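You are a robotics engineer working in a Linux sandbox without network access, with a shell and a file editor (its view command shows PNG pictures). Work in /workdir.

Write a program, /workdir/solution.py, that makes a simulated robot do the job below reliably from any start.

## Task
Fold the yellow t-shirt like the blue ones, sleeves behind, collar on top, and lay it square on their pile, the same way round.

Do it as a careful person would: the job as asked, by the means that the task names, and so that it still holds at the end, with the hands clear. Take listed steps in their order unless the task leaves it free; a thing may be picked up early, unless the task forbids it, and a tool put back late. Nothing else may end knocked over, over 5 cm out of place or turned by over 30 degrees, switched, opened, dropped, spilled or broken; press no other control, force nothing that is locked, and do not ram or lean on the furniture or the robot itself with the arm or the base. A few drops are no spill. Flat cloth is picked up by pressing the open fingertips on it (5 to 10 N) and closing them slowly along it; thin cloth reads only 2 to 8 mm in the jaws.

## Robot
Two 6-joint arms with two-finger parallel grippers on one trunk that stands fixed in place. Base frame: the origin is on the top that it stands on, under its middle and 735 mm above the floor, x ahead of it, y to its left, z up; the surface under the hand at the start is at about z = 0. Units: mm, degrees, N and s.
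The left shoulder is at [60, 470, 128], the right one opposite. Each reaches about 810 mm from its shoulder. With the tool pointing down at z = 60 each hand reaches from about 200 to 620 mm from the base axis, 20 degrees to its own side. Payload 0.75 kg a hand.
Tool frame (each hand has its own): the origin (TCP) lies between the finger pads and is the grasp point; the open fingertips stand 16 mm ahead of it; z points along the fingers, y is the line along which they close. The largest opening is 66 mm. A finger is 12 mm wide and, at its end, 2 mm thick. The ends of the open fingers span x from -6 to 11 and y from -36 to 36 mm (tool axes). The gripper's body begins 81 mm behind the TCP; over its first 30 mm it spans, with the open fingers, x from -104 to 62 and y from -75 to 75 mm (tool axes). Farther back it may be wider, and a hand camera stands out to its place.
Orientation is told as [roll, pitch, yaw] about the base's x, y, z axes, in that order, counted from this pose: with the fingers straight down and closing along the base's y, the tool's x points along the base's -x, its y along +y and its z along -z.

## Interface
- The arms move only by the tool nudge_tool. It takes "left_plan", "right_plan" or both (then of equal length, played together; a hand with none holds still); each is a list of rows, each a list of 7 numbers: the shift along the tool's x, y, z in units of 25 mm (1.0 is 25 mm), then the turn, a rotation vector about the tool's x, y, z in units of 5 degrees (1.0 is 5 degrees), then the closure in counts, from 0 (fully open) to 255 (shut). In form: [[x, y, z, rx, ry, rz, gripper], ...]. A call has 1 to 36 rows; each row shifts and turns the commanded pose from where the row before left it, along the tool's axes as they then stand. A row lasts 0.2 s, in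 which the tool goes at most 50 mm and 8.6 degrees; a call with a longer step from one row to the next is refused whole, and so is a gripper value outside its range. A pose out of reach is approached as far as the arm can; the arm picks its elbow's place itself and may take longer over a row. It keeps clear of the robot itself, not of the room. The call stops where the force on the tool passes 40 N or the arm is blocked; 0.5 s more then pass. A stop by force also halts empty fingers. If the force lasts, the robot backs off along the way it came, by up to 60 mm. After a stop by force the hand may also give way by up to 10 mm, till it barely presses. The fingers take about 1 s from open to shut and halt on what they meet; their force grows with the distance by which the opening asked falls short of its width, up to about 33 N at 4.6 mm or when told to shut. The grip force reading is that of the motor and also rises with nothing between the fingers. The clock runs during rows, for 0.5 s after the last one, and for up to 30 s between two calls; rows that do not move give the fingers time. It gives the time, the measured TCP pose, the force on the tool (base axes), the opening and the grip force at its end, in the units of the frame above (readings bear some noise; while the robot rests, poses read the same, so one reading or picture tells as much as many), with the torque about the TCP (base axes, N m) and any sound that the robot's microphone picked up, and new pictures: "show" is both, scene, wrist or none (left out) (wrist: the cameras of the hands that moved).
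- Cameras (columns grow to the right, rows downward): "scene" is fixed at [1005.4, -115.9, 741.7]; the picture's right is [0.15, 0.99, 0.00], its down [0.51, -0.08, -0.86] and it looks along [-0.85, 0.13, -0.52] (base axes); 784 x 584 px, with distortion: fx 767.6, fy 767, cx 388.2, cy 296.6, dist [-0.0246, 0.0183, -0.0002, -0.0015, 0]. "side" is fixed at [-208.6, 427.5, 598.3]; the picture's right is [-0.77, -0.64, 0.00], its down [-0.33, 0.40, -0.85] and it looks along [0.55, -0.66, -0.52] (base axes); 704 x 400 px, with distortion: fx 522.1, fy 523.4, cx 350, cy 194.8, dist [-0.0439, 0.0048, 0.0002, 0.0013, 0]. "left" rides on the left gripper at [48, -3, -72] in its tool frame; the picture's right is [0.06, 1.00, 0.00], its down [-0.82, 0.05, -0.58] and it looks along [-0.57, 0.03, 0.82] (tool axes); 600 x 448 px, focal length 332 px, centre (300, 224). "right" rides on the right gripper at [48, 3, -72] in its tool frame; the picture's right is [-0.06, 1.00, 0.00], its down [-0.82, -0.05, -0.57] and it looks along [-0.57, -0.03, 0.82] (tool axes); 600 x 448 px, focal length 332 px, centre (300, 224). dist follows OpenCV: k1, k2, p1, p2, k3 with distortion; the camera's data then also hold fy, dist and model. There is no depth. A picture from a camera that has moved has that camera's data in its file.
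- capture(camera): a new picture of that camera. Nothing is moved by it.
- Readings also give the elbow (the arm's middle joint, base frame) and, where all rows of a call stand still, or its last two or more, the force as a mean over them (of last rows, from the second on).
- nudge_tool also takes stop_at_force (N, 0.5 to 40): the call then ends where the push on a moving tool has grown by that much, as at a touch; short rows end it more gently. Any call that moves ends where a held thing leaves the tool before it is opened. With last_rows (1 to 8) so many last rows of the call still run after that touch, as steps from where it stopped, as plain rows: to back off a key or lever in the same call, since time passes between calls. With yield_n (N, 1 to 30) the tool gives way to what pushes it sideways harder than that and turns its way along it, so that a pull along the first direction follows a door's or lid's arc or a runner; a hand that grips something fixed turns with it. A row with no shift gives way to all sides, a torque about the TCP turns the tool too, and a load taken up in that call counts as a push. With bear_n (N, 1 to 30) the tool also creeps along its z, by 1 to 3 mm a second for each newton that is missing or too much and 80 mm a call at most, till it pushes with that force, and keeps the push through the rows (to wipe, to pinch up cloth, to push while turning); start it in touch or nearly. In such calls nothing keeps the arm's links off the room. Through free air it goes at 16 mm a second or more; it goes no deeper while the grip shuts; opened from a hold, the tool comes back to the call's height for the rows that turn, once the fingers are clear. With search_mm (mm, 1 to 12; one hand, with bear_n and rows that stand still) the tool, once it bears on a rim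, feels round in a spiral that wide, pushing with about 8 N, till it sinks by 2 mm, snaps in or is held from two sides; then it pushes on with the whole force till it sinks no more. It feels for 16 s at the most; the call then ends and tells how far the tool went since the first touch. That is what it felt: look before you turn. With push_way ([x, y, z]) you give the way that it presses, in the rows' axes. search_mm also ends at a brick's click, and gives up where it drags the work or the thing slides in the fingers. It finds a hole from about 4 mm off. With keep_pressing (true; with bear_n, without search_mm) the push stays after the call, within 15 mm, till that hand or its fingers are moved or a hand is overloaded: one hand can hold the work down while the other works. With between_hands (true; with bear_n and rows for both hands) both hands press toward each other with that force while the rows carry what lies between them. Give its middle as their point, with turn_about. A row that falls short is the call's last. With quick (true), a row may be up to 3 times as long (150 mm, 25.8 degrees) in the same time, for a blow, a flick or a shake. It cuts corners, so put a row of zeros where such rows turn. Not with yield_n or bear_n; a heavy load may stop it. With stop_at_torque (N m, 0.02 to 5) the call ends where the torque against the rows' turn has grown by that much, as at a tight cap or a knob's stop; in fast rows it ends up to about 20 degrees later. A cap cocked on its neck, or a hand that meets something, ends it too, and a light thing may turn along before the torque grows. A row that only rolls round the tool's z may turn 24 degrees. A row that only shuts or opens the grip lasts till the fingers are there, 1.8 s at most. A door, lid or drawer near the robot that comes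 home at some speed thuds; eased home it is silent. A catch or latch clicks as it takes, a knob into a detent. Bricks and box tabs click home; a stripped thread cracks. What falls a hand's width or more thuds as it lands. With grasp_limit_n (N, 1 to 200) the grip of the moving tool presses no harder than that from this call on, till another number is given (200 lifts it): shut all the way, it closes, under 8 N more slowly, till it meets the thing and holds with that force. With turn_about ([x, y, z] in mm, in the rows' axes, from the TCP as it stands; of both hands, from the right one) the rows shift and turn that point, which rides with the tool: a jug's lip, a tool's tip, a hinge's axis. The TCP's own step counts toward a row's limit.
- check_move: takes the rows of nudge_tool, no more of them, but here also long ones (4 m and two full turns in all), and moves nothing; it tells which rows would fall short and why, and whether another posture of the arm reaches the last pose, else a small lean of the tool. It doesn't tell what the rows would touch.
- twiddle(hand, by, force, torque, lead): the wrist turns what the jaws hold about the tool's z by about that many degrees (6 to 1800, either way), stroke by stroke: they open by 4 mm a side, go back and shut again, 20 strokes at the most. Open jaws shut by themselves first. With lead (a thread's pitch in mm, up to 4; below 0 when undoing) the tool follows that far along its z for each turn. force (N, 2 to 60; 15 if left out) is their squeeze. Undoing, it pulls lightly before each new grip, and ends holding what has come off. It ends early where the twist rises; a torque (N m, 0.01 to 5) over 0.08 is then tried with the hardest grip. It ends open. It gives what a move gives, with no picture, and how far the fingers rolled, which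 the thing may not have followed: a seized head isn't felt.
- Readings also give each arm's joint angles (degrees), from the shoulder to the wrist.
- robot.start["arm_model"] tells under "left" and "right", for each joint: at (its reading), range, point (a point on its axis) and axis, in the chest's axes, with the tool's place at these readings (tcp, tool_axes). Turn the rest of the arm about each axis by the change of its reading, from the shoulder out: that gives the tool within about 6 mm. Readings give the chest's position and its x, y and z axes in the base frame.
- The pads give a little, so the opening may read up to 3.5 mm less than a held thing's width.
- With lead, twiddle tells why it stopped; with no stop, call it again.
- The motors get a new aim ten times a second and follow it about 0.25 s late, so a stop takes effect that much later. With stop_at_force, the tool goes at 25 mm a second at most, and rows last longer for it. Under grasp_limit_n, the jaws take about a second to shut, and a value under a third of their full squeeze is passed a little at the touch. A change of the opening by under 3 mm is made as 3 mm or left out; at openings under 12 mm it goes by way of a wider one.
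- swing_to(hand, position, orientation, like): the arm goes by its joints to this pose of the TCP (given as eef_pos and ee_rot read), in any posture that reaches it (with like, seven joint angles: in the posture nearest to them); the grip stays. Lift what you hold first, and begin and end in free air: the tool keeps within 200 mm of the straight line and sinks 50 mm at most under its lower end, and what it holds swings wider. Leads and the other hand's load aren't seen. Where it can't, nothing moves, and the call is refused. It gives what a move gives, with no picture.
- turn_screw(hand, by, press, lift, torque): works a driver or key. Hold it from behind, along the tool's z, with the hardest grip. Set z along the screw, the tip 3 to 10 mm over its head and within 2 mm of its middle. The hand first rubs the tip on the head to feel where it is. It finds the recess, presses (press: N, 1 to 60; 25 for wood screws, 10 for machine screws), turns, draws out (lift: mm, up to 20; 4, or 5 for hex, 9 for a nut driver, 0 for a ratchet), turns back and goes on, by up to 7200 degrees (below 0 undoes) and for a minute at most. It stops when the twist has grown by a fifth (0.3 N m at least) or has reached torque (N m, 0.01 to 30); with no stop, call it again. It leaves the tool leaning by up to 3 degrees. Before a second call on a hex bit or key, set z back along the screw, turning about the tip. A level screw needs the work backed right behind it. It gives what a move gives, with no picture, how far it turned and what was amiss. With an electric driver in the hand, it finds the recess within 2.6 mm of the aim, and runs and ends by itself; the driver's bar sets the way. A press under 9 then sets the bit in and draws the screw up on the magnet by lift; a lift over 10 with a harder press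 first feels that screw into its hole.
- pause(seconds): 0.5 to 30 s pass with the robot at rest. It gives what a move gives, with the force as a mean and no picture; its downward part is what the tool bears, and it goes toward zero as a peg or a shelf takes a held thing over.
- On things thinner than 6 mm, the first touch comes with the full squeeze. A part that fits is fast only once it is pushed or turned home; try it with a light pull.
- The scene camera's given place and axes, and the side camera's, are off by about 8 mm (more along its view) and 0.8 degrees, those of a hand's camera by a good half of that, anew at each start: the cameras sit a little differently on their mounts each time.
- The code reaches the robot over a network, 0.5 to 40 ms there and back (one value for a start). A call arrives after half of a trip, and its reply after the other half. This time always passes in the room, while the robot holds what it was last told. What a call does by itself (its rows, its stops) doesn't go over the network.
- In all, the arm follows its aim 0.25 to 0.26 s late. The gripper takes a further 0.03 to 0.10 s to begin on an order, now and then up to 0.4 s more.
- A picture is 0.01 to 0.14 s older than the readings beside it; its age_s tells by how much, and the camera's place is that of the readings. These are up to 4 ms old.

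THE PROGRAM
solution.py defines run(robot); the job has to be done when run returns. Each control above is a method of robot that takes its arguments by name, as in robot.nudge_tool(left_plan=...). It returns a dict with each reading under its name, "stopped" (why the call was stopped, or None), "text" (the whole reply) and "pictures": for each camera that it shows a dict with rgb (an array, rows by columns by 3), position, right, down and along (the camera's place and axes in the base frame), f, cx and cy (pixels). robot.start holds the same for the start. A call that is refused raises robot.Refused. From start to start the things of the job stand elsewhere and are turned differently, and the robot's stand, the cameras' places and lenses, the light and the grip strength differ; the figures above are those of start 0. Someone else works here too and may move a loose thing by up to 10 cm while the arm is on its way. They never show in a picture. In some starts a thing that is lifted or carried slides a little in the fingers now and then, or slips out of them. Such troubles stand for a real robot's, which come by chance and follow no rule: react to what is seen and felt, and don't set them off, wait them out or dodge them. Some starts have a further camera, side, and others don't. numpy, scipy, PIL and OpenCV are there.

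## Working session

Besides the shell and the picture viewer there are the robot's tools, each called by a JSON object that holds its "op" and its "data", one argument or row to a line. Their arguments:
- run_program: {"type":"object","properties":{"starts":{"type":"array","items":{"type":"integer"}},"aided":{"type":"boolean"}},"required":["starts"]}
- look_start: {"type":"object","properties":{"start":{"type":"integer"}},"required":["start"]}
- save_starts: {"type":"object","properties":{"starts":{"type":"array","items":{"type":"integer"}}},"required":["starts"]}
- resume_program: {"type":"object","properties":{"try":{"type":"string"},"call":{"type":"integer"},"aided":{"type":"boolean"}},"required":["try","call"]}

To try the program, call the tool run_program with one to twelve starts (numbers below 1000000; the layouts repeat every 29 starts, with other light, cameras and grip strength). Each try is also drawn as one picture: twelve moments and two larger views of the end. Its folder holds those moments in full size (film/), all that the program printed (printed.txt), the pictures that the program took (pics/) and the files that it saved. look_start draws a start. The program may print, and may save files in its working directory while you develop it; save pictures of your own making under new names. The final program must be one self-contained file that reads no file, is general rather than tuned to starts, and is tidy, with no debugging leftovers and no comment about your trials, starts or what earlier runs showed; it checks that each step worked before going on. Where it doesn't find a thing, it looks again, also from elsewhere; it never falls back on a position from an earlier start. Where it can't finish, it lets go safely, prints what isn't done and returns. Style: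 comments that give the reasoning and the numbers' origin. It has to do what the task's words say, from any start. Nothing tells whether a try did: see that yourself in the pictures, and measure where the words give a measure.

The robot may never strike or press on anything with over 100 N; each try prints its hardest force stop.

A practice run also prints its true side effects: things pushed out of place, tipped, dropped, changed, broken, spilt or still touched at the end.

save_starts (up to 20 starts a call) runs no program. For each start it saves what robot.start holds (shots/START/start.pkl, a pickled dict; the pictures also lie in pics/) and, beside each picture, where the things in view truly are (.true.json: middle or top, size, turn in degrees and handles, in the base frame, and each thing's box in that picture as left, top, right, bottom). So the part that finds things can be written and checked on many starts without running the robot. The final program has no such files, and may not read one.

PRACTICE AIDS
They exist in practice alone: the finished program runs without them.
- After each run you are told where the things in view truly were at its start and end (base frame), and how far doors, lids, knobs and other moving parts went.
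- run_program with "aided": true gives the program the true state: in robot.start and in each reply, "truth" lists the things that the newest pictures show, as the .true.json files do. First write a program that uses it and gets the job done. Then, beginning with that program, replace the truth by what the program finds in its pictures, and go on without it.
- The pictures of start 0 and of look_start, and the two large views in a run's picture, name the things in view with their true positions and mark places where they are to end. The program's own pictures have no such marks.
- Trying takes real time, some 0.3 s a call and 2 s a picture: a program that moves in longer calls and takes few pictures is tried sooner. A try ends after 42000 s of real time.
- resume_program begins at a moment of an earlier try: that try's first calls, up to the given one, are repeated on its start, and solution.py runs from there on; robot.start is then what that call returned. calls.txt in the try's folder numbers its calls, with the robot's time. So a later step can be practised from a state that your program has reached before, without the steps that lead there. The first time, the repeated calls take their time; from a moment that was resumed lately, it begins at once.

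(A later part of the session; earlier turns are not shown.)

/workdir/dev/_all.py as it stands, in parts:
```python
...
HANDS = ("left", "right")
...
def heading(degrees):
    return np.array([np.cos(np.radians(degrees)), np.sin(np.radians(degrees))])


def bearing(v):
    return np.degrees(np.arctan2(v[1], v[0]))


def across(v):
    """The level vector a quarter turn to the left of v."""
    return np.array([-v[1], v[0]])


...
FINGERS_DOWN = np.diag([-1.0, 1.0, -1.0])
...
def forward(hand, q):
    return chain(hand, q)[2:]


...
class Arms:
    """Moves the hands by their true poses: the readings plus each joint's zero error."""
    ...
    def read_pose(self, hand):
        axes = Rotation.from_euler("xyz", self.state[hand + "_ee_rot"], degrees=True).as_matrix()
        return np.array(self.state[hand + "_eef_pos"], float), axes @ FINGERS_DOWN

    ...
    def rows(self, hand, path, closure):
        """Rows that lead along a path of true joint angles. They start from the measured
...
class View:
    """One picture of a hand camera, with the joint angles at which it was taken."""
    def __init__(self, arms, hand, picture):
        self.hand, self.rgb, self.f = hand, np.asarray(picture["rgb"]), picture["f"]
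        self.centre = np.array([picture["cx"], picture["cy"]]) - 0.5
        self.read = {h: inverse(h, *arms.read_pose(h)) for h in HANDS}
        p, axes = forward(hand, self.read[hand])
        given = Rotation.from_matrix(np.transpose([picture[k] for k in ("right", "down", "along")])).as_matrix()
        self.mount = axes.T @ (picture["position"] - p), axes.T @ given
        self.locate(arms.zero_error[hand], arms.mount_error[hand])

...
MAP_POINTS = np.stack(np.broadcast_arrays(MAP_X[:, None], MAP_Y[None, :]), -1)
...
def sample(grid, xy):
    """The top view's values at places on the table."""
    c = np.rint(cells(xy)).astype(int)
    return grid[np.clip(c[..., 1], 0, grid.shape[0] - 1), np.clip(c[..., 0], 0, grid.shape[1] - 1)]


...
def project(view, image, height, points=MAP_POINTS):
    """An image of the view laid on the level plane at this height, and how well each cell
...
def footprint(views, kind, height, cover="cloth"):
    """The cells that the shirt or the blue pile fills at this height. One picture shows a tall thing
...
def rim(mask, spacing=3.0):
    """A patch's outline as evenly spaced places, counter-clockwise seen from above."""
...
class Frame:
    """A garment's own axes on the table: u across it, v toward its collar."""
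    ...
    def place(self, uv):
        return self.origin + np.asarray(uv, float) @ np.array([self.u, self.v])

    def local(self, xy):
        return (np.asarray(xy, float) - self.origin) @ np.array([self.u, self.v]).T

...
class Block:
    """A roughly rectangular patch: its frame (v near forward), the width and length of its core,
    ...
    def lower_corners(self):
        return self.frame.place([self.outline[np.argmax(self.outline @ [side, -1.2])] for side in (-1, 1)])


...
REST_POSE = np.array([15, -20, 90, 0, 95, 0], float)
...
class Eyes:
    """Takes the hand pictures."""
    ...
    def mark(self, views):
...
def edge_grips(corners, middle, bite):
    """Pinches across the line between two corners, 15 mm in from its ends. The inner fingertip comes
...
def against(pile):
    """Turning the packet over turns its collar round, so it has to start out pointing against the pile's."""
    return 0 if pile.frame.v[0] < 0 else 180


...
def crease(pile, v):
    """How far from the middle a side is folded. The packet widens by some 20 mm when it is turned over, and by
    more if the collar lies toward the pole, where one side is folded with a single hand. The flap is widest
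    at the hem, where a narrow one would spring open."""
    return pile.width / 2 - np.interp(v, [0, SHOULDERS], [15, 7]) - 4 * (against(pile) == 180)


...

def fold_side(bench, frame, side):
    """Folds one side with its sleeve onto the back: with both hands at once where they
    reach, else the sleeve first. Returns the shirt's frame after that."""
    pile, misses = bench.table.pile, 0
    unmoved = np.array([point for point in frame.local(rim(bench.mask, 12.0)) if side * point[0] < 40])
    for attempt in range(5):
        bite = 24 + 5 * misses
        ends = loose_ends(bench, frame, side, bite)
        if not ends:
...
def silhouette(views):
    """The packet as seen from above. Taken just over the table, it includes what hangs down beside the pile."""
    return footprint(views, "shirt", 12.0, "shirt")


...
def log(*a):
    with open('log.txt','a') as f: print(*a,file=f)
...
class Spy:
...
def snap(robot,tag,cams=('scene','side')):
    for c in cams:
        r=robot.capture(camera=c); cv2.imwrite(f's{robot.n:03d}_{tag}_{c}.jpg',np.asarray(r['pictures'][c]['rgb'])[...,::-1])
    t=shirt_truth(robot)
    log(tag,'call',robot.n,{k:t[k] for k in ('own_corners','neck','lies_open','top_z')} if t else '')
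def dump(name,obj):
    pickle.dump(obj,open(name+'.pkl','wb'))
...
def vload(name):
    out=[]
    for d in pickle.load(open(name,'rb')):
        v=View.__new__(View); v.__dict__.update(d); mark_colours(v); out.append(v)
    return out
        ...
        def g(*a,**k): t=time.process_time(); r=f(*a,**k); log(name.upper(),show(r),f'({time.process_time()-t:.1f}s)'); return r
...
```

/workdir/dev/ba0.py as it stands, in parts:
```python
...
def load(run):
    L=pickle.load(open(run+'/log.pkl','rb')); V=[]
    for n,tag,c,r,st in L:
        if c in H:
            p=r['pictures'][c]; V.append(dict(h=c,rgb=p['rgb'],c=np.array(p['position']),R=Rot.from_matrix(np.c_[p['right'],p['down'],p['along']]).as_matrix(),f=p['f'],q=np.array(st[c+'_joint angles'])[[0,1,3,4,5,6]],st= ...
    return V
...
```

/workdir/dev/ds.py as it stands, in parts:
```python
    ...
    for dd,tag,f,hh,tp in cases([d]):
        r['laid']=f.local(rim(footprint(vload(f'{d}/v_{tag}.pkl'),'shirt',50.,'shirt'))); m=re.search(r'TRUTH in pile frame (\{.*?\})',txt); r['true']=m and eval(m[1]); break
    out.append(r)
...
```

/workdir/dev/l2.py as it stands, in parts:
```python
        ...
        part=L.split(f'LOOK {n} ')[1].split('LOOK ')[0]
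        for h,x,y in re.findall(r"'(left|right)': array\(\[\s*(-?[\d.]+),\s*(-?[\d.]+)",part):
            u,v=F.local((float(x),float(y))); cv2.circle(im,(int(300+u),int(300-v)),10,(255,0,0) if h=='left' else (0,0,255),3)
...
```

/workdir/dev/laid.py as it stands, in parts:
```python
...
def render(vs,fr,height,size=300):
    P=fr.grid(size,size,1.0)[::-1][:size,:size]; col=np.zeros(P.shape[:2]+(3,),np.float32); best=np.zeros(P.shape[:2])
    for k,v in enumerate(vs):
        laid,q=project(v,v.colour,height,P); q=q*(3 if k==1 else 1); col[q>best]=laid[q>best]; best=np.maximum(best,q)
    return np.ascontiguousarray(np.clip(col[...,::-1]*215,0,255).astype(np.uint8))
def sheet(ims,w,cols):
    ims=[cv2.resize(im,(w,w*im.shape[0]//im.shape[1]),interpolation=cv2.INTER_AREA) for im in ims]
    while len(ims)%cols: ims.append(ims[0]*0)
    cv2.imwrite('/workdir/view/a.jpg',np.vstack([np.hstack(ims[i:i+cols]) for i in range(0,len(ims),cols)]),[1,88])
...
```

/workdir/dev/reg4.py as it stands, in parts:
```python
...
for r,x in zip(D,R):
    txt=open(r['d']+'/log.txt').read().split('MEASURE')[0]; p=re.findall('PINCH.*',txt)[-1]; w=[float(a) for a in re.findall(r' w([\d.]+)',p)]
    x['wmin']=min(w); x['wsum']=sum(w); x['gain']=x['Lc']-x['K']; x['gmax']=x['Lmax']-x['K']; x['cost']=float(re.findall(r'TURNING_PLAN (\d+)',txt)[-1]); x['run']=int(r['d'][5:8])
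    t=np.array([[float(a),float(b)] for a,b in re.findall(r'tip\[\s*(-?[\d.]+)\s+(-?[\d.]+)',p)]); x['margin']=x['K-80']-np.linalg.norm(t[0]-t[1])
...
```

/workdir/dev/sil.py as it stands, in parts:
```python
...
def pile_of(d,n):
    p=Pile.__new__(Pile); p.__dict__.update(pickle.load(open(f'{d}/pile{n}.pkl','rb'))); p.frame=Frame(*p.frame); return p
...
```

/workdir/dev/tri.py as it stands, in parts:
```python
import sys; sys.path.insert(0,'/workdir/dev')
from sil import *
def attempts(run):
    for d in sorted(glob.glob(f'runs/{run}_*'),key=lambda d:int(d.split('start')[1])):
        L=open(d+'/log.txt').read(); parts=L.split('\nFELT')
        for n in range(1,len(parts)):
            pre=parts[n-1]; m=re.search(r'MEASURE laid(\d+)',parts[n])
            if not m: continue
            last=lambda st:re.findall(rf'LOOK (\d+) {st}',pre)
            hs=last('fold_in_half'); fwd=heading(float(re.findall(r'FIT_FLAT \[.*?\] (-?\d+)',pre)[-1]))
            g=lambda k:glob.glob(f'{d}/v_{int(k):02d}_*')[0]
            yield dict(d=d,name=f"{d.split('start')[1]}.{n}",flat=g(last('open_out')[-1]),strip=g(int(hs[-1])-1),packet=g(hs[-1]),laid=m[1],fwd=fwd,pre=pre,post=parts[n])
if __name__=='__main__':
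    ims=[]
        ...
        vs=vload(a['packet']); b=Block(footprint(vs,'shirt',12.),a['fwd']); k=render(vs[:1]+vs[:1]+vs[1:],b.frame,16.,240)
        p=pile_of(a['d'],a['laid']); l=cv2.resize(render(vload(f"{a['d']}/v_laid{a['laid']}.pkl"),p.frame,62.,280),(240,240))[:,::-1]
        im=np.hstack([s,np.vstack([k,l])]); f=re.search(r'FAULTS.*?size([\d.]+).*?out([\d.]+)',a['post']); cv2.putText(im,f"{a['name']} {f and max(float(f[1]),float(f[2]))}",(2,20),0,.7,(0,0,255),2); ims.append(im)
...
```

View /workdir/view/a.jpg

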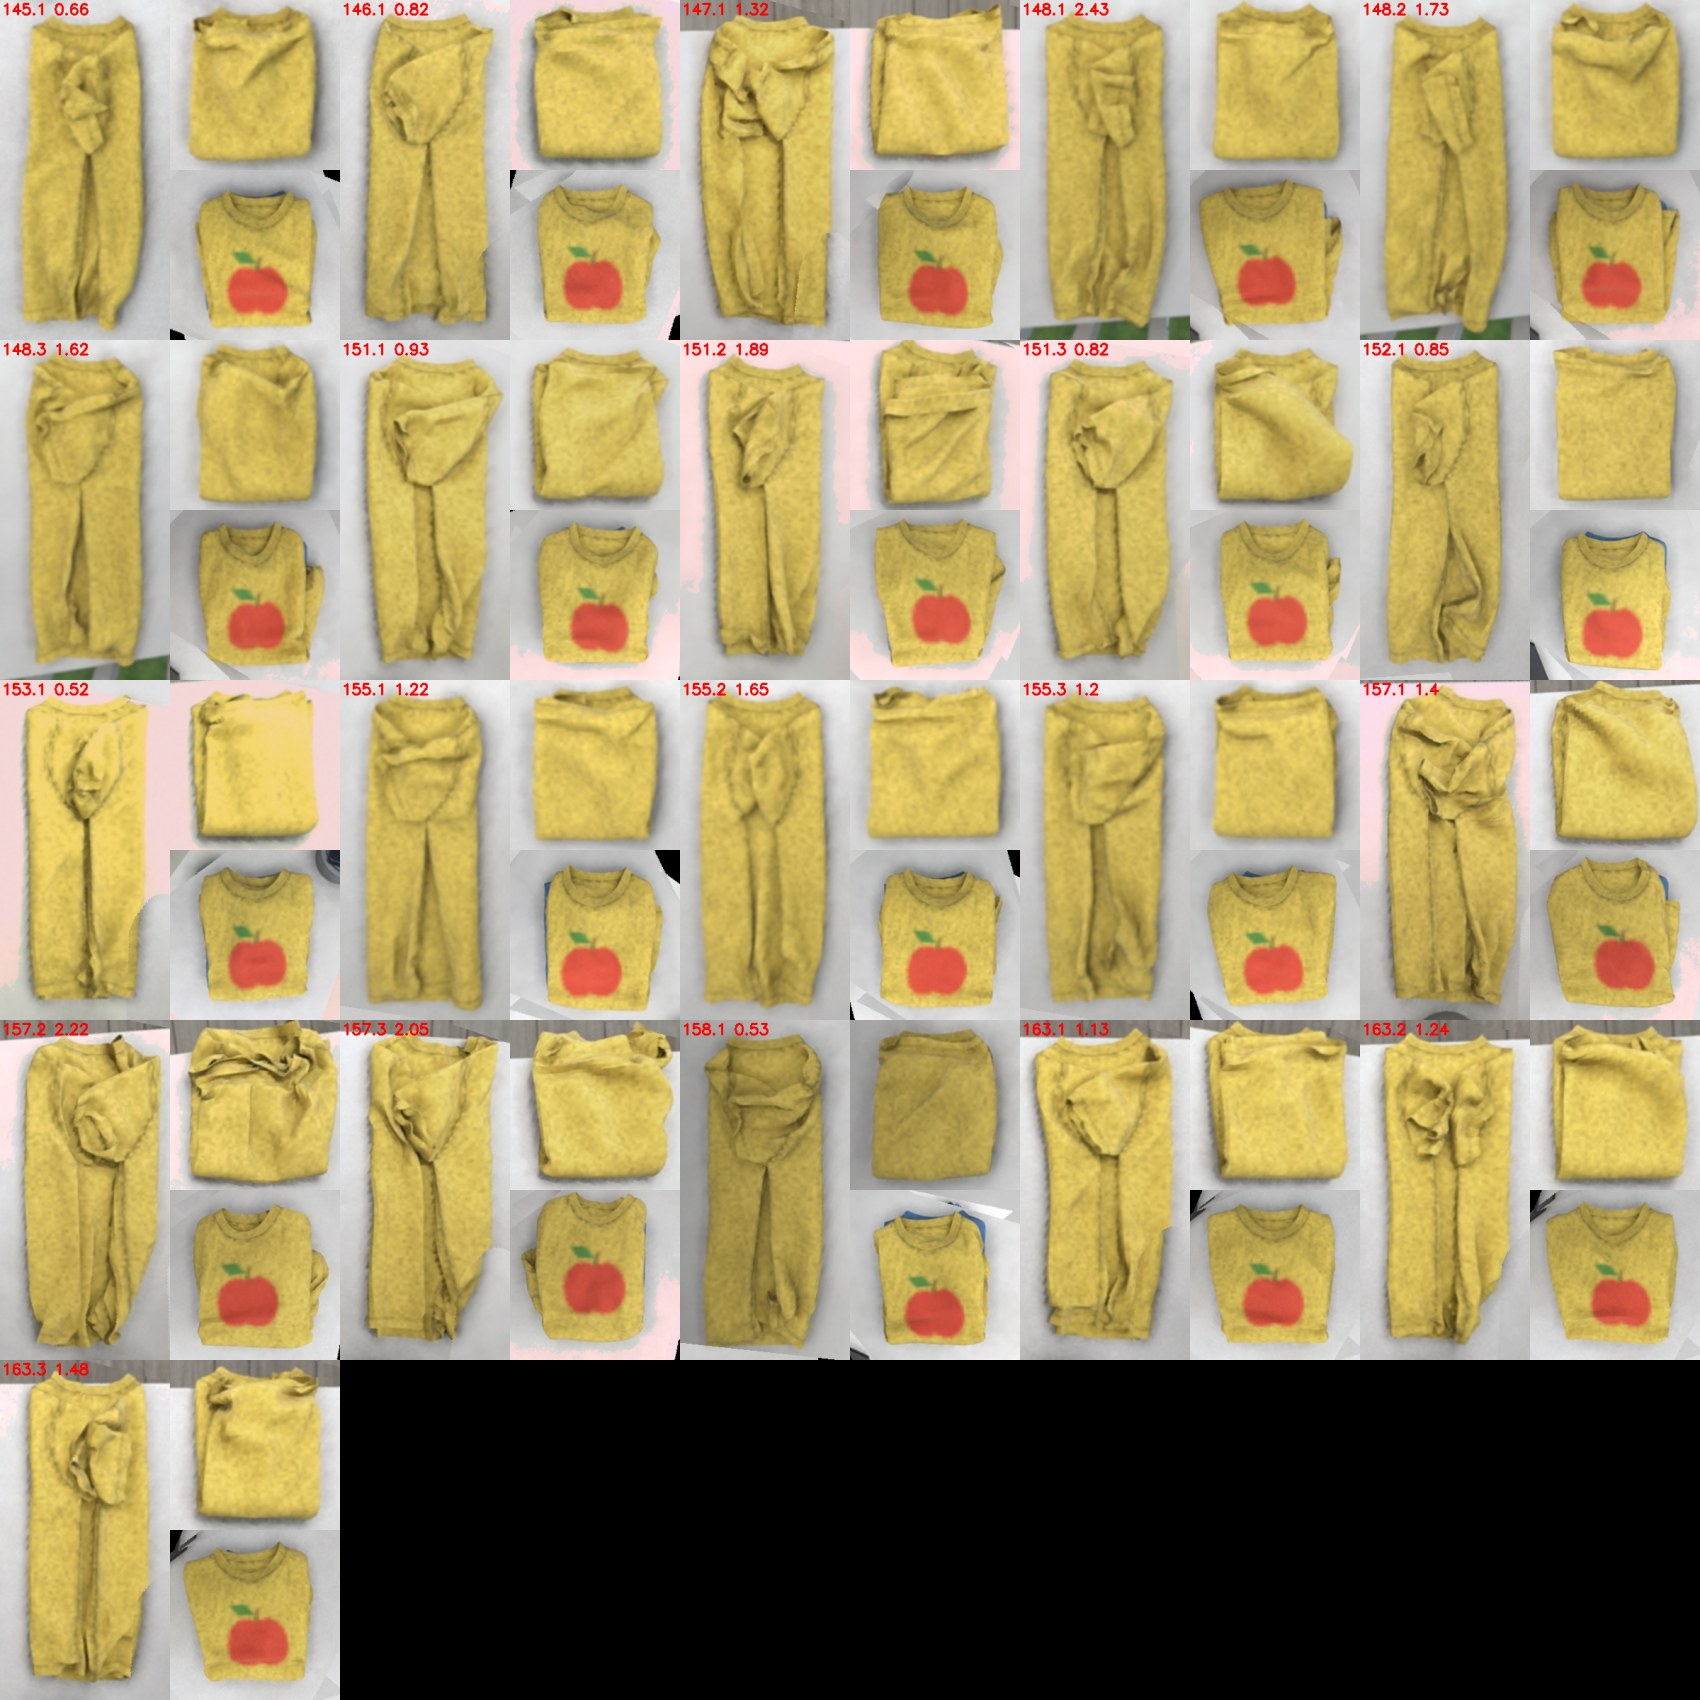

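```bash
cd /workdir && cat > dev/asym.py <<'EOF'
import sys; sys.path.insert(0,'/workdir/dev')
from tri import *
def edges(P,v): q=P[np.abs(P[:,1]-v)<3,0]; return np.array([q.min(),q.max()]) if len(q) else np.array([np.nan]*2)
R=[]
for run in sys.argv[1:]:
  for a in attempts(run):
    m=footprint(vload(a['strip']),'shirt',4.); b=Block(m,a['fwd']); P=b.frame.local(MAP_POINTS[m]); p=pile_of(a['d'],a['laid'])
    grips,_=edge_grips(b.lower_corners(),b.frame.origin,24); g=b.frame.local([x for x,_ in grips])
    out=np.abs(g[:,0]); goals=np.clip(crease(p,0)-20,out+2,out+20)*[-1,1]
    m2=footprint(vload(a['packet']),'shirt',12.); k=Block(m2,a['fwd']); c=b.frame.local(k.lower_corners()); fold=bearing(c[1]-c[0]); K=b.frame.local(MAP_POINTS[m2])
    s=silhouette(vload(f"{a['d']}/v_laid{a['laid']}.pkl")); S=p.frame.local(MAP_POINTS[s])*[-1,1]; v0=S[:,1].min()
    t=re.search(r"TRUTH in pile frame (\{.*?\})",a['post']); t=eval(t[1]) if t else None
    if not t: continue
    C=np.array(t['corners'])[:,:2]*[-1,1]; low=C[np.argsort(C[:,1])[:2]]; low=low[np.argsort(low[:,0])]; F=Frame(low.mean(0),across(low[1]-low[0])); neck=-t['neck'][0][0]-low[:,0].mean()
    hem=np.array(t['own_corners'])[:2,:2]*[-1,1]-low.mean(0); hem=hem[np.argsort(hem[:,0])]
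    u0=edges(S,v0+25).mean(); mid=np.array([edges(S,v0+v) for v in range(110,170,4)]); mid=np.array([mid[:,0].min(),mid[:,1].max()])-u0; sh=edges(S,S[:,1].max()-32)-u0
    r=dict(name=run[1:]+'/'+a['name'],B=int(against(p)==180),g=g,shift=goals-g[:,0],fold=fold,neck=neck,hem=hem,mid=mid,sh=sh,u0=u0,strip=np.array([edges(P,v) for v in(-190,-100,0,100,165)]),pk=np.array([edges(K,v) for v in(40,100,160)])); R.append(r)
    print(r['name'].ljust(9),r['B'],'g',np.int32(g[:,0]),'dv',int(g[1,1]-g[0,1]),'sh',np.int32(r['shift']),'fold %4.1f'%fold,'| neck',int(neck),'hem',np.int32(hem[:,0]),'mid',np.int32(mid),'sh',np.int32(sh),'u0',int(u0))
pickle.dump(R,open('dev/asym.pkl','wb'))
EOF
python3 dev/asym.py 027 028
```

```text
27/116.1  1 g [-48  48] dv -4 sh [-6  7] fold  0.2 | neck -20 hem [-55  51] mid [-102   83] sh [-105   76] u0 7
27/118.1  0 g [-53  40] dv -1 sh [-5 18] fold  0.1 | neck -3 hem [-61  55] mid [-103   95] sh [-104   86] u0 0
27/120.1  0 g [-59  55] dv 4 sh [-2  3] fold -0.5 | neck -4 hem [-50  54] mid [-102   95] sh [-104   93] u0 9
27/125.1  1 g [-44  27] dv 4 sh [-9 19] fold -0.2 | neck 19 hem [-53  67] mid [-116  103] sh [-81  69] u0 0
27/127.1  0 g [-56  53] dv -8 sh [-2  5] fold -0.5 | neck -9 hem [-76  48] mid [-102  100] sh [-101   81] u0 -1
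27/130.1  1 g [-54  43] dv 3 sh [-2 11] fold  2.0 | neck -44 hem [-57  86] mid [-126  142] sh [-107  111] u0 3
27/130.2  1 g [-49  48] dv -2 sh [-5  6] fold -1.7 | neck -2 hem [-46  49] mid [-97 102] sh [-96  97] u0 3
27/131.1  0 g [-45  49] dv -4 sh [-14  10] fold -1.1 | neck 26 hem [-79  91] mid [-111  114] sh [-87  90] u0 3
27/132.1  1 g [-37  47] dv 0 sh [-17   7] fold  2.6 | neck -11 hem [-69  29] mid [-112   86] sh [-96  86] u0 11
27/133.1  1 g [-43  34] dv -7 sh [-11  20] fold  6.6 | neck 0 hem [-52  41] mid [-104   99] sh [-103   81] u0 10
27/138.1  0 g [-56  59] dv -7 sh [-2  2] fold  4.6 | neck -5 hem [-98  98] mid [-109  106] sh [-99  96] u0 10
27/138.2  0 g [-25  58] dv -5 sh [-20   2] fold  6.8 | neck 4 hem [-70  53] mid [-92  93] sh [-79  94] u0 2
27/142.1  1 g [-47  31] dv 3 sh [-9 20] fold -2.7 | neck -6 hem [-63  71] mid [-105   99] sh [-113   79] u0 -1
27/144.1  1 g [-36  34] dv -6 sh [-18  20] fold  5.6 | neck 5 hem [-83  54] mid [-104  107] sh [-93  84] u0 -1
28/145.1  1 g [-58  22] dv -5 sh [-2 20] fold -0.6 | neck -6 hem [-66  64] mid [-106   96] sh [-96  88] u0 8
28/146.1  0 g [-65  66] dv -5 sh [-2  2] fold -0.2 | neck -7 hem [-67  64] mid [-89 109] sh [-87  96] u0 -3
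28/147.1  0 g [-44  65] dv -14 sh [-15   2] fold  3.3 | neck -1 hem [-39  79] mid [-115   97] sh [-113   73] u0 20
28/148.1  1 g [-53  44] dv -6 sh [-2 10] fold  2.1 | neck -31 hem [-100  111] mid [-125  120] sh [-110   79] u0 -1
28/148.2  1 g [-55  36] dv -11 sh [-2 19] fold -2.2 | neck -4 hem [-96 117] mid [-113  115] sh [-89  91] u0 -4
28/148.3  1 g [-46  49] dv -3 sh [-8  5] fold -1.3 | neck -16 hem [-40  78] mid [-100  112] sh [-95  68] u0 6
28/151.1  0 g [-42  39] dv 3 sh [-15  18] fold  1.9 | neck 18 hem [-70  73] mid [-101  102] sh [-96  89] u0 5
28/151.2  0 g [-36  32] dv 0 sh [-20  20] fold  9.9 | neck -7 hem [-84 100] mid [-104  120] sh [-103   98] u0 5
28/151.3  0 g [-45  31] dv 3 sh [-12  20] fold -6.6 | neck -3 hem [-49 104] mid [-98  96] sh [-99  77] u0 9
28/152.1  1 g [-59  34] dv 0 sh [-2 20] fold -1.0 | neck 0 hem [-68  39] mid [-87  96] sh [-82  79] u0 -2
28/153.1  0 g [-49  49] dv 1 sh [-9  8] fold -0.8 | neck 0 hem [-53  70] mid [-94  92] sh [-87  89] u0 2
28/155.1  1 g [-56  61] dv -1 sh [-2  2] fold  0.4 | neck -3 hem [-43  74] mid [-90 107] sh [-79  85] u0 8
28/155.2  1 g [-55  47] dv -2 sh [-2  8] fold  0.1 | neck 3 hem [-62 123] mid [-97 112] sh [-83  94] u0 3
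28/155.3  1 g [-46  44] dv 4 sh [-8 10] fold -2.9 | neck -17 hem [-74  88] mid [-116  101] sh [-105  100] u0 1
28/157.1  0 g [-51  53] dv -6 sh [-6  4] fold -2.9 | neck -5 hem [-78  41] mid [-115  103] sh [-115   58] u0 9
28/157.2  0 g [-42   0] dv 0 sh [-15  21] fold -3.8 | neck 7 hem [-70  91] mid [-103  121] sh [-105   80] u0 8
28/157.3  0 g [-53  19] dv -2 sh [-4 19] fold -5.7 | neck 37 hem [-113   91] mid [-121   83] sh [-88  86] u0 -2
28/158.1  1 g [-58  39] dv 3 sh [-2 14] fold  5.0 | neck -14 hem [-60  40] mid [-98  91] sh [-83  77] u0 0
28/163.1  0 g [-52  44] dv -4 sh [-7 14] fold  8.1 | neck -7 hem [-83  67] mid [-109  100] sh [-113   92] u0 -1
28/163.2  0 g [-58   9] dv 5 sh [-2 20] fold -0.7 | neck 0 hem [-99  72] mid [-115  101] sh [-117   92] u0 3
28/163.3  0 g [-53  42] dv -2 sh [-5 16] fold -1.5 | neck -10 hem [-108   45] mid [-112   94] sh [-118   86] u0 0
```

```bash
cd /workdir && cat > dev/tri2.py <<'EOF'
import sys; sys.path.insert(0,'/workdir/dev')
from tri import *
R={r['name']:r for r in pickle.load(open('dev/asym.pkl','rb'))}
ims=[]
for run in ('027','028'):
  for a in attempts(run):
    r=R[run[1:]+'/'+a['name']]
    if r['B']!=int(sys.argv[3]): continue
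    part=a['pre'][a['pre'].rindex(' open_out call'):]; m=re.search(r'FIT_FLAT \[\s*(\S+)\s+(\S+)\s*\] (-?\d+)',part); F=Frame((float(m[1]),float(m[2])),heading(float(m[3])))
    vs=vload(a['flat']); f=render(vs[:1]+vs,Frame(F.place((0,215)),F.v),4.,480)
    for l in re.findall(r'LOOSE_ENDS (.*?) \(',part):
        for e,o in eval(l): cv2.circle(f,(int(240+e[0]),int(455-e[1])),6,(255,0,0),2); cv2.circle(f,(int(240+o[0]),int(455-o[1])),3,(0,0,255),-1)
    vs=vload(a['strip']); b=Block(footprint(vs,'shirt',4.),a['fwd']); s=render(vs[:1]+vs,b.frame,8.,480)[:,135:345]
    im=np.hstack([f,s]); w=max(r['mid'][1],r['sh'][1])-min(r['mid'][0],r['sh'][0]); cv2.putText(im,f"{a['name']} {w:.0f}",(160,300),0,.9,(0,0,255),2); ims.append((w,im))
sheet([im for _,im in sorted(ims,key=lambda x:x[0])],int(sys.argv[1]),int(sys.argv[2]))
EOF
python3 dev/tri2.py 430 4 0
```

```text
(no output)
```

View /workdir/view/a.jpg

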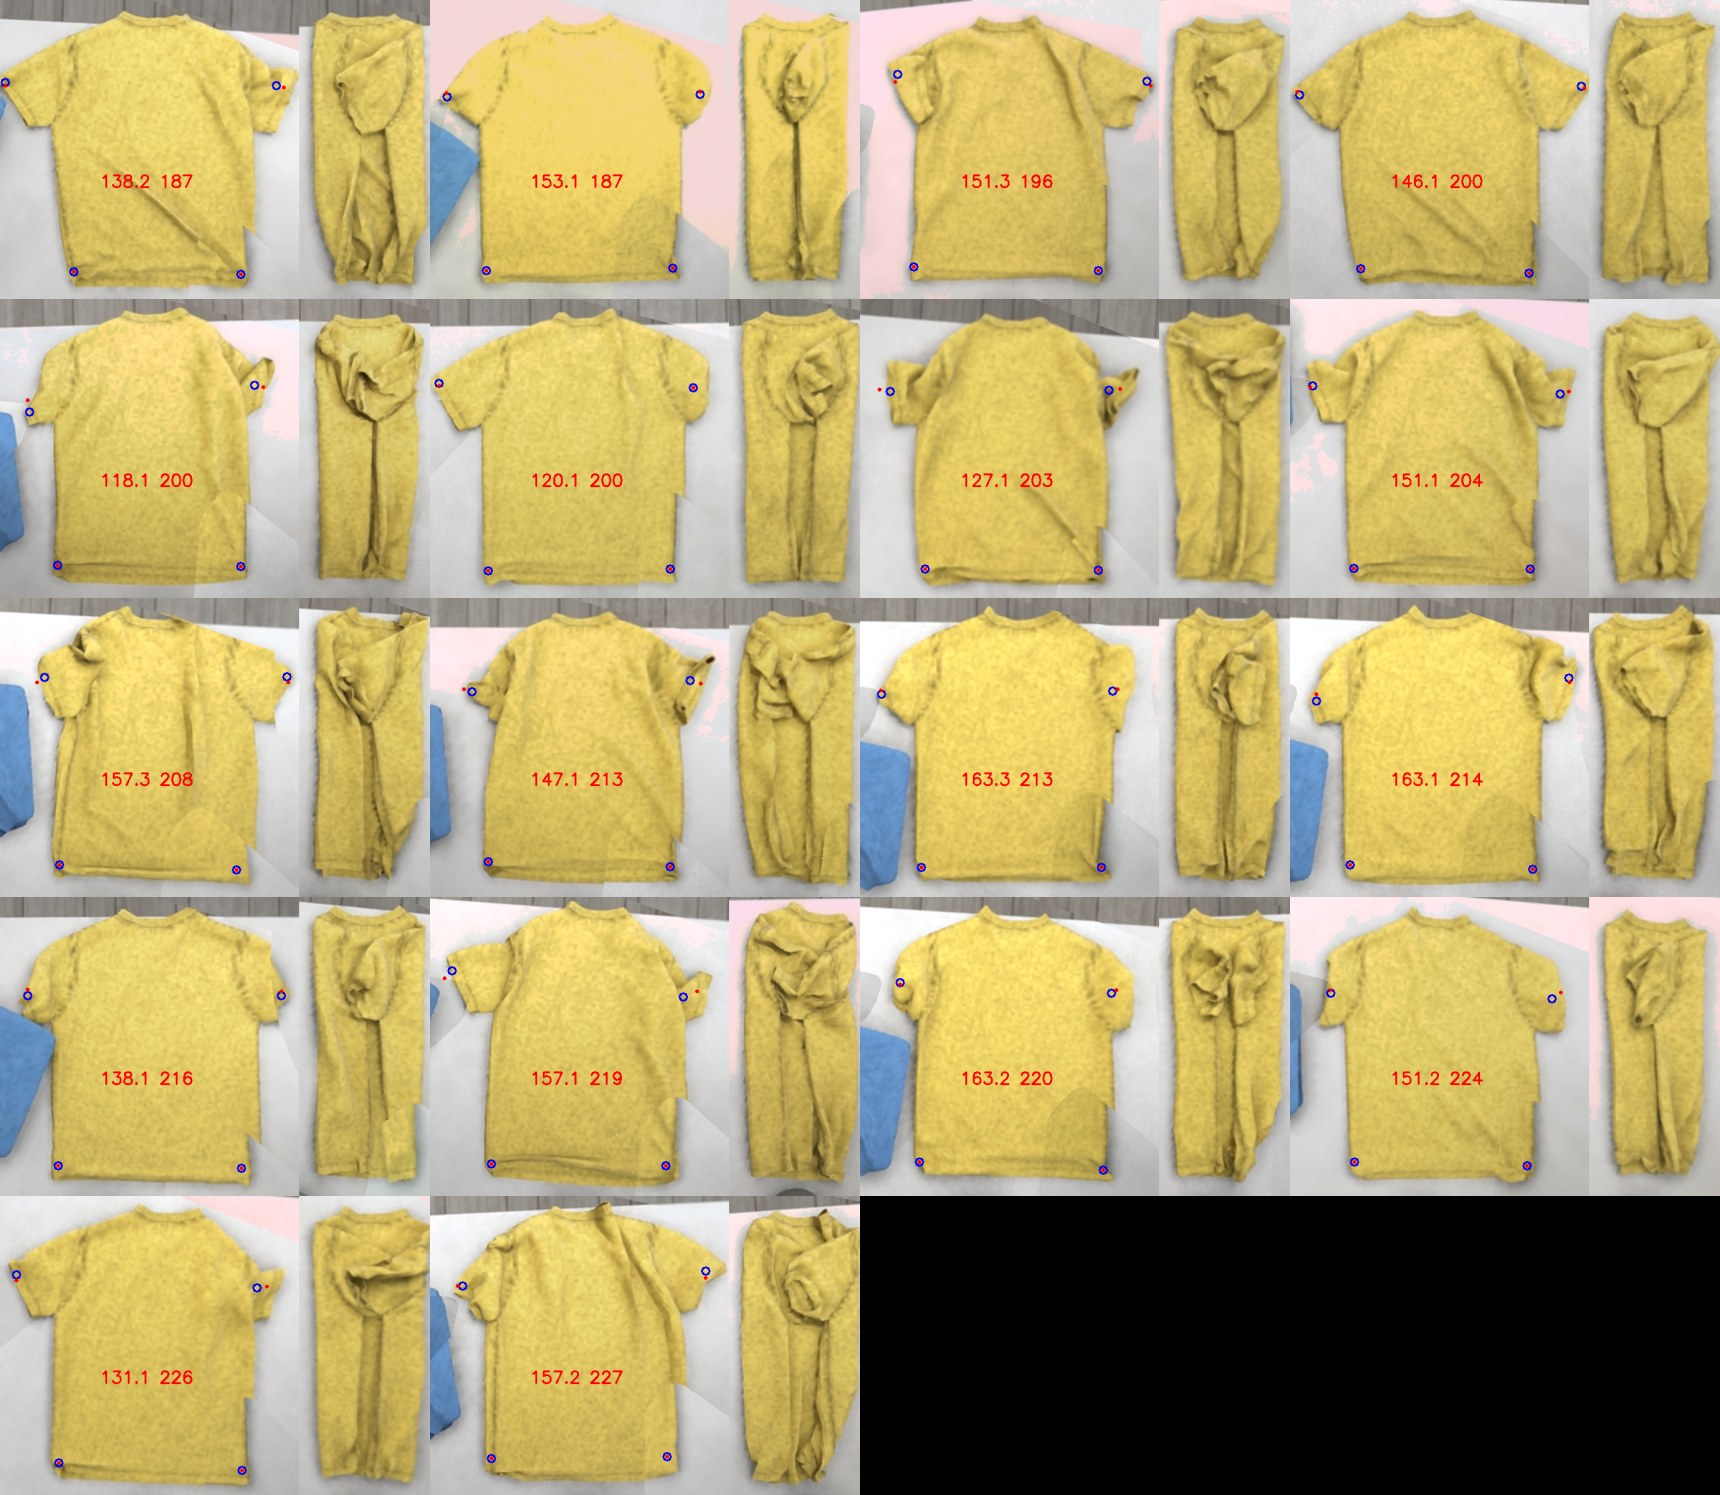

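```bash
cd /workdir && cat > dev/hov.py <<'EOF'
import sys; sys.path.insert(0,'/workdir/dev')
from tri import *
import types
def hover_cases(d):
    s=int(d.split('start')[1]); ze,me,fingers=pickle.load(open(f'cal/{s}.pkl','rb')); L=open(d+'/log.txt').read().split('\n'); look=None; mounts=None
    for i,l in enumerate(L):
        w=l.split()
        if l.startswith('LOOK'): look=int(w[1]); st=w[2]; kind={'open_out':'open','fold_side':'half','fold_in_half':'half'}.get(st)
        if l.startswith('LOOSE_ENDS'): kind='side' if '[[' in l else 'half'
        if l.startswith('FELT'): kind='flip'
        if l.startswith('PLAN'):
            pts={h:np.array([float(x),float(y)]) for h,x,y in re.findall(r"'(left|right)': array\(\[\s*(-?[\d.]+),\s*(-?[\d.]+)",l)}
            j=i+1
            while L[j].startswith('  c'): j+=1
            if not L[j].startswith('UNLIKE') or j==i+1: continue
            n=int(L[j-1].split()[0][1:]); vs=vload(glob.glob(f'{d}/v_{look:02d}_*')[0]); hgt=12. if st in('fold_in_half','stack') else 4.; mask=footprint(vs,'shirt',hgt); mounts={v.hand:v.mount for v in vs}
            arms=Arms(types.SimpleNamespace(start={})); arms.zero_error,arms.mount_error=ze,me; pics={}
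            for h in HANDS:
                if h in pts:
                    f=f'{d}/pics/{n+1+list(pts).index(h):03d}_{h}'
                    if not os.path.exists(f+'.png'): break
                    jj=json.load(open(f+'.json')); A=Rotation.from_matrix(np.transpose([jj[k] for k in('right','down','along')])).as_matrix()@mounts[h][1].T; P=np.array(jj['position'])-A@mounts[h][0]
                    pics[h]={**jj,'position':np.array(jj['position']),'rgb':cv2.imread(f+'.png')[...,::-1].copy()}
                else: P,A=forward(h,REST_POSE)
                arms.state[h+'_eef_pos']=P; arms.state[h+'_ee_rot']=Rotation.from_matrix(A@FINGERS_DOWN).as_euler('xyz',degrees=True)
            else:
                e=Eyes(arms); e.fingers=fingers
                for h in pts: yield dict(s=s,look=look,kind=kind,hand=h,xy=pts[h],mask=mask,height=hgt,view=e.mark([View(arms,h,pics[h])])[0],vs=vs)
def align(view,mask,height,xy):
    seen,quality=project(view,view.shirt,height); judged=(quality>0)&(np.linalg.norm(MAP_POINTS-xy,axis=2)<70)
    shifts=np.array(list(itertools.product(np.arange(-24,25,2.),repeat=2)))
    miss=(sample(mask,MAP_POINTS[judged]-shifts[:,None])!=(seen>.5)[judged]).sum(1)
    return shifts[np.argmin(miss+.15*(shifts**2).sum(1))]
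if __name__=='__main__':
    out=[]; ims=[]
    for d in sorted(glob.glob('runs/028_*')):
        if '150' in d: continue
        line=[]
        for c in hover_cases(d):
            if c['kind']=='open': continue
            sh=align(c['view'],c['mask'],c['height'],c['xy']); out.append((c['s'],c['kind'],c['hand'],sh)); line.append(f"{c['look']}{c['kind'][0]}{c['hand'][0]}{sh[0]:.0f},{sh[1]:.0f}")
            if c['s'] in(148,157,163,151) and c['look']<9:
                F=Frame(c['xy'],(1,0)); im=render([c['view']],F,c['height'],170); cv2.polylines(im,[np.int32(F.local(rim(c['mask']))*[1,-1]+85)],True,(0,0,255)); cv2.polylines(im,[np.int32(F.local(rim(c['mask'])+sh)*[1,-1]+85)],True,(0,160,0)); cv2.circle(im,(85,85),3,(255,0,0),-1); cv2.putText(im,f"{c['s']}:{line[-1]}",(2,12),0,.45,(255,0,255),1); ims.append(im)
        print(d[-3:],*line)
    for k in('side','half','flip'):
        for h in HANDS: S=np.array([o[3] for o in out if o[1]==k and o[2]==h]); print(k,h,len(S),S.mean(0),S.std(0))
    sheet(ims,170,8)
EOF
python3 dev/hov.py
```

```text
145
146
147
148
151 15hl-4,24 15hr0,-24 16fl-24,8 16fr0,0
152
153
155 18sl0,0 18sr18,-6
157 5hl4,-20 5hr6,-24 6fl0,0 6fr0,-2 20fl4,-4 20fr0,0
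158 4sl0,0
163 16hl-4,24 16hr-2,-18 23sl-20,10 23sr18,2 26fl0,0 26fr-24,-24
side left 3 [-6.7  3.3] [9.4 4.7]
side right 2 [18. -2.] [0. 4.]
half left 3 [-1.3  9.3] [ 3.8 20.7]
half right 3 [  1.3 -22. ] [3.4 2.8]
flip left 4 [-5.  1.] [11.1  4.4]
flip right 4 [-6.  -6.5] [10.4 10.1]
```

View /workdir/view/a.jpg

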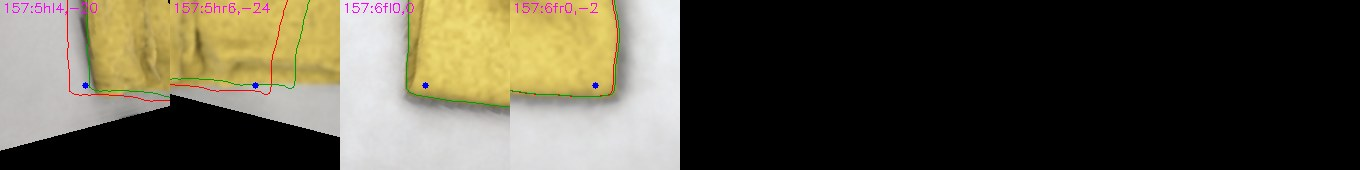

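```bash
cd /workdir && ls runs/028_start157/pics/*.png | wc -l; ls runs/028_start157/pics/*.png | xargs -n1 basename | sed -n 30,75p | tr '\n' ' '; echo; grep -n capture runs/028_start157/calls.txt | sed -n 26,70p | cut -d: -f1 | tr '\n' ' '; echo; grep -B1 "^UNLIKE" runs/028_start157/log.txt | grep "^  c" | cut -c1-8 | tr '\n' ' '
```

```text
287
048_left.png 051_left.png 054_left.png 055_right.png 057_left.png 058_right.png 061_left.png 062_right.png 091_left.png 092_right.png 095_left.png 096_right.png 098_left.png 099_right.png 1007_left.png 1009_left.png 1011_left.png 1013_left.png 1014_right.png 1016_left.png 1017_right.png 117_left.png 118_right.png 120_left.png 121_right.png 124_left.png 125_right.png 141_left.png 142_right.png 144_left.png 145_right.png 147_right.png 148_left.png 162_left.png 163_right.png 165_left.png 166_right.png 170_left.png 171_right.png 186_left.png 187_right.png 190_left.png 191_right.png 198_left.png 200_left.png 202_left.png 
42 44 46 47 49 50 52 53 75 76 78 79 81 82 97 98 100 101 103 104 118 119 121 122 124 125 137 138 140 141 144 145 159 160 162 163 169 171 173 180 182 184 186 187 204 
  c51 t=   c80 t=   c102 t   c123 t   c143 t   c185 t   c294 t   c318 t   c342 t   c365 t   c386 t   c410 t   c436 t   c462 t   c482 t   c501 t   c546 t   c600 t   c624 t   c647 t   c669 t   c694 t   c716 t   c740 t   c765 t   c790 t   c811 t   c833 t   c847 t   c861 t   c894 t 
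```

```bash
cd /workdir && python3 - <<'EOF'
s=open('dev/hov.py').read()
s=s.replace("look=None; mounts=None","look=None; mounts=None\n    files=dict(zip([int(l.split()[0]) for l in open(d+'/calls.txt') if 'capture' in l],[f[:-4] for f in sorted(glob.glob(d+'/pics/*.png'),key=lambda f:int(os.path.basename(f).split('_')[0])) if '/000_' not in f]))")
s=s.replace("f=f'{d}/pics/{n+1+list(pts).index(h):03d}_{h}'","f=files.get(n+1+list(pts).index(h),''); assert f.endswith(h)")
open('dev/hov.py','w').write(s)
EOF
python3 dev/hov.py | cut -c1-330
```

```text
145 3sl0,-4 3sr0,0 4sl2,0 5sl6,2 6hr-2,-2 6hl0,-4 7fr0,-4 7fl4,4
146 4sl2,2 4sr-2,2 5sr0,-2 5sl0,-4 6hl-2,0 6hr-2,-2 7fl-2,6 7fr-2,2
147 5sl0,0 5sr-2,4 6sr0,-2 6sl-6,-4 7hl-2,4 7hr-2,2 8fl-2,0 8fr-2,-2
148 3sl4,-2 3sr0,-2 4sl2,0 5sl-4,0 6hr0,-2 6hl-2,0 7fr0,0 7fl0,6 18sl-2,-2 18sr-2,0 19sl2,0 20sl-2,2 21sl-2,0 22hr0,-4 22hl-2,2 23fr0,-4 23fl0,6 29sl0,-2 29sr-2,0 30sl0,0 31sl-2,2 32hr0,-4 32hl-2,2 33fr2,0 33fl0,10 38sl4,-4 38sr0,0
151 3sl2,0 3sr-4,6 4sr2,-2 4sl0,-6 5hl-2,0 5hr-2,-2 6fl0,-4 6fr0,0 13sl0,0 13sr-4,4 14sr0,-2 14sl0,-6 15hl0,-2 15hr-2,0 16fl-2,-4 16fr0,0 33sl0,0 33sr-2,6 34sr0,-2 34sl0,-6 35hl-2,0 35hr-2,2 36fl0,-2 36fr0,0
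152 3sl0,-4 3sr0,-2 4sl0,0 5sl-2,0 6hr-2,-2 6hl0,0 7fr0,0 7fl2,2
153 3sl0,2 3sr0,2 4sr0,-2 4sl0,-2 5hl0,2 5hr0,0 6fl-2,0 6fr0,0
155 3sl0,-6 3sr2,-2 4sl0,2 5hr0,-4 5hl4,2 6fr0,0 6fl4,4 18sl-2,-6 18sr4,-2 19sl0,2 20sl-4,4 21hr-2,-2 21hl2,0 22fr-2,0 22fl4,4 33sl4,-6 33sr-2,-2 34sl-2,0 35sl-4,2 36hr2,2 36hl4,2 37fr-2,0 37fl0,-6
157 3sl0,2 3sr0,2 4sr0,-6 4sl0,-6 5hl-2,4 5hr-2,-8 6fl-2,0 6fr-2,-10 17sl-2,2 17sr2,2 18sr0,-6 18sl0,-8 19hl0,0 19hr-2,-12 20fl-4,2 20fr-2,-4 31sl-2,4 31sr2,6 32sr0,-4 32sl-4,-6 33hl2,8 33hr2,-8 34hl-4,0 34hr-4,0 35hl0,-4 35hr-2,-2 36fl-2,6 36fr0,-6
158 3sl2,-4 3sr0,-2 4sl-2,2 5sl-4,0 6hr4,0 6hl6,-4 7fr0,0 7fl0,0
163 5sl-2,2 5sr-2,6 6sr0,0 6sl-2,-4 7hl0,4 7hr0,-2 8fl-2,2 8fr0,-4 14sl-2,2 14sr2,4 15sr-2,-2 15sl0,0 16hl0,4 16hr-2,-2 17fl0,0 17fr-2,-2 23sl-2,2 23sr-2,4 24sr4,-2 24sl-2,-4 25hl0,4 25hr0,-2 26fl-2,0 26fr-2,2
side left 52 [-0.5 -1.2] [2.3 3.1]
side right 34 [-0.2  0.1] [1.9 3.3]
half left 23 [-0.1  1. ] [2.3 2.9]
half right 23 [-0.9 -2.3] [1.8 3.3]
flip left 21 [-0.3  1.7] [2.2 3.9]
flip right 21 [-0.7 -1.5] [1.1 2.8]
```

View /workdir/view/a.jpg

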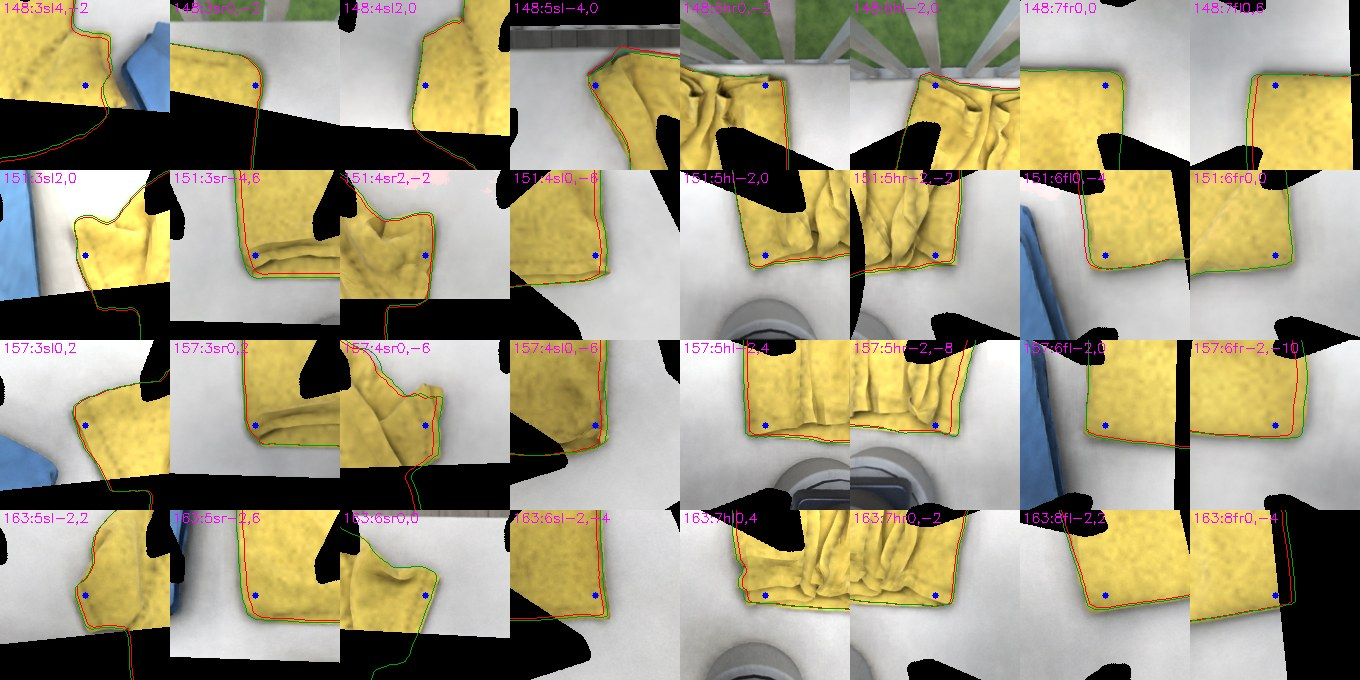

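```bash
cd /workdir && cat > /tmp/p5.py <<'EOF'
import sys; sys.path.insert(0,'/workdir/dev')
from tri import *
R={r['name']:r for r in pickle.load(open('dev/asym.pkl','rb'))}; rows=[]
for run in ('027','028'):
  for a in attempts(run):
    r=R[run[1:]+'/'+a['name']]
    part=a['pre'][a['pre'].rindex(' open_out call'):]; E=[x for l in re.findall(r'LOOSE_ENDS (.*?) \(',part) for x in eval(l)]
    ar=int(re.search(r'area (\d+)',part)[1])
    sl=[next((abs(e[0]),abs(o[0])) for e,o in E if e[1]>200 and e[0]*s>0) for s in(-1,1)]
    w=[float(x) for x in re.findall(r' w([\d.]+)',re.findall(r'PINCH.*',a['post'].split('MEASURE')[0])[-1])]
    hw=[float(x) for x in re.findall(r' w([\d.]+)',re.findall(r'PINCH.*',part)[-1])]
    tc=int(re.findall(r'TURNING_PLAN (\d+)',a['post'])[0])
    rows.append([r['B'],sl[0][0],sl[1][0],sl[0][1]+sl[1][1],ar,np.ptp(r['strip'][0]),np.ptp(r['strip'][2]),np.ptp(r['strip'][4]),np.ptp(r['pk'][1]),min(w),min(hw),tc,np.ptp(r['mid']),np.ptp(r['sh']),-r['sh'][0],r['sh'][1],max(r['mid'][1],r['sh'][1])-min(r['mid'][0],r['sh'][0])])
X=np.array(rows); N='B slL slR slsum area hemw midw shw pkw flipw halfw cost | MID SH shL shR TOT'.replace('| ','').split()
from scipy.stats import spearmanr
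X=X[~np.isnan(X).any(1)]; print(len(X)); 
for sel,t in((X[:,0]>-1,'all'),(X[:,0]==0,'away'),(X[:,0]==1,'toward')):
    print(t,dict(zip(N,np.median(X[sel],0).round().astype(int).tolist())))
    for j in(12,13,16): print('  ',N[j],' '.join(f'{N[i]}:{spearmanr(X[sel,i],X[sel,j])[0]:.2f}' for i in range(1,12)))
EOF
python3 /tmp/p5.py;  python3 dev/tri2.py 400 4 1
```

```text
35
all {'B': 0, 'slL': 191, 'slR': 184, 'slsum': 392, 'area': 1324, 'hemw': 136, 'midw': 157, 'shw': 156, 'pkw': 169, 'flipw': 6, 'halfw': 2, 'cost': 81, 'MID': 205, 'SH': 184, 'shL': 99, 'shR': 86, 'TOT': 210}
   MID slL:-0.16 slR:-0.19 slsum:-0.23 area:-0.15 hemw:-0.21 midw:0.25 shw:0.03 pkw:0.19 flipw:-0.48 halfw:0.04 cost:0.27
   SH slL:0.07 slR:-0.25 slsum:-0.21 area:-0.08 hemw:-0.06 midw:0.01 shw:0.40 pkw:0.12 flipw:-0.16 halfw:0.29 cost:-0.09
   TOT slL:-0.13 slR:-0.16 slsum:-0.22 area:-0.10 hemw:-0.23 midw:0.22 shw:0.08 pkw:0.20 flipw:-0.46 halfw:0.10 cost:0.29
away {'B': 0, 'slL': 197, 'slR': 188, 'slsum': 404, 'area': 1311, 'hemw': 134, 'midw': 157, 'shw': 159, 'pkw': 170, 'flipw': 6, 'halfw': 3, 'cost': 80, 'MID': 206, 'SH': 187, 'shL': 102, 'shR': 90, 'TOT': 210}
   MID slL:-0.39 slR:-0.33 slsum:-0.59 area:-0.35 hemw:-0.22 midw:0.11 shw:-0.04 pkw:0.20 flipw:-0.47 halfw:-0.01 cost:0.42
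   SH slL:-0.20 slR:-0.28 slsum:-0.49 area:0.01 hemw:0.10 midw:-0.23 shw:0.24 pkw:-0.07 flipw:0.07 halfw:0.15 cost:0.00
   TOT slL:-0.36 slR:-0.32 slsum:-0.57 area:-0.29 hemw:-0.26 midw:0.13 shw:0.03 pkw:0.22 flipw:-0.41 halfw:0.09 cost:0.41
toward {'B': 1, 'slL': 188, 'slR': 184, 'slsum': 381, 'area': 1345, 'hemw': 137, 'midw': 157, 'shw': 155, 'pkw': 169, 'flipw': 6, 'halfw': 2, 'cost': 82, 'MID': 205, 'SH': 182, 'shL': 97, 'shR': 85, 'TOT': 210}
   MID slL:0.06 slR:0.00 slsum:0.09 area:0.03 hemw:-0.28 midw:0.37 shw:0.14 pkw:0.19 flipw:-0.50 halfw:0.08 cost:0.11
   SH slL:0.14 slR:-0.37 slsum:-0.09 area:-0.11 hemw:-0.31 midw:0.16 shw:0.57 pkw:0.33 flipw:-0.24 halfw:0.34 cost:-0.13
   TOT slL:0.05 slR:0.04 slsum:0.09 area:0.05 hemw:-0.32 midw:0.30 shw:0.15 pkw:0.19 flipw:-0.52 halfw:0.10 cost:0.16
```

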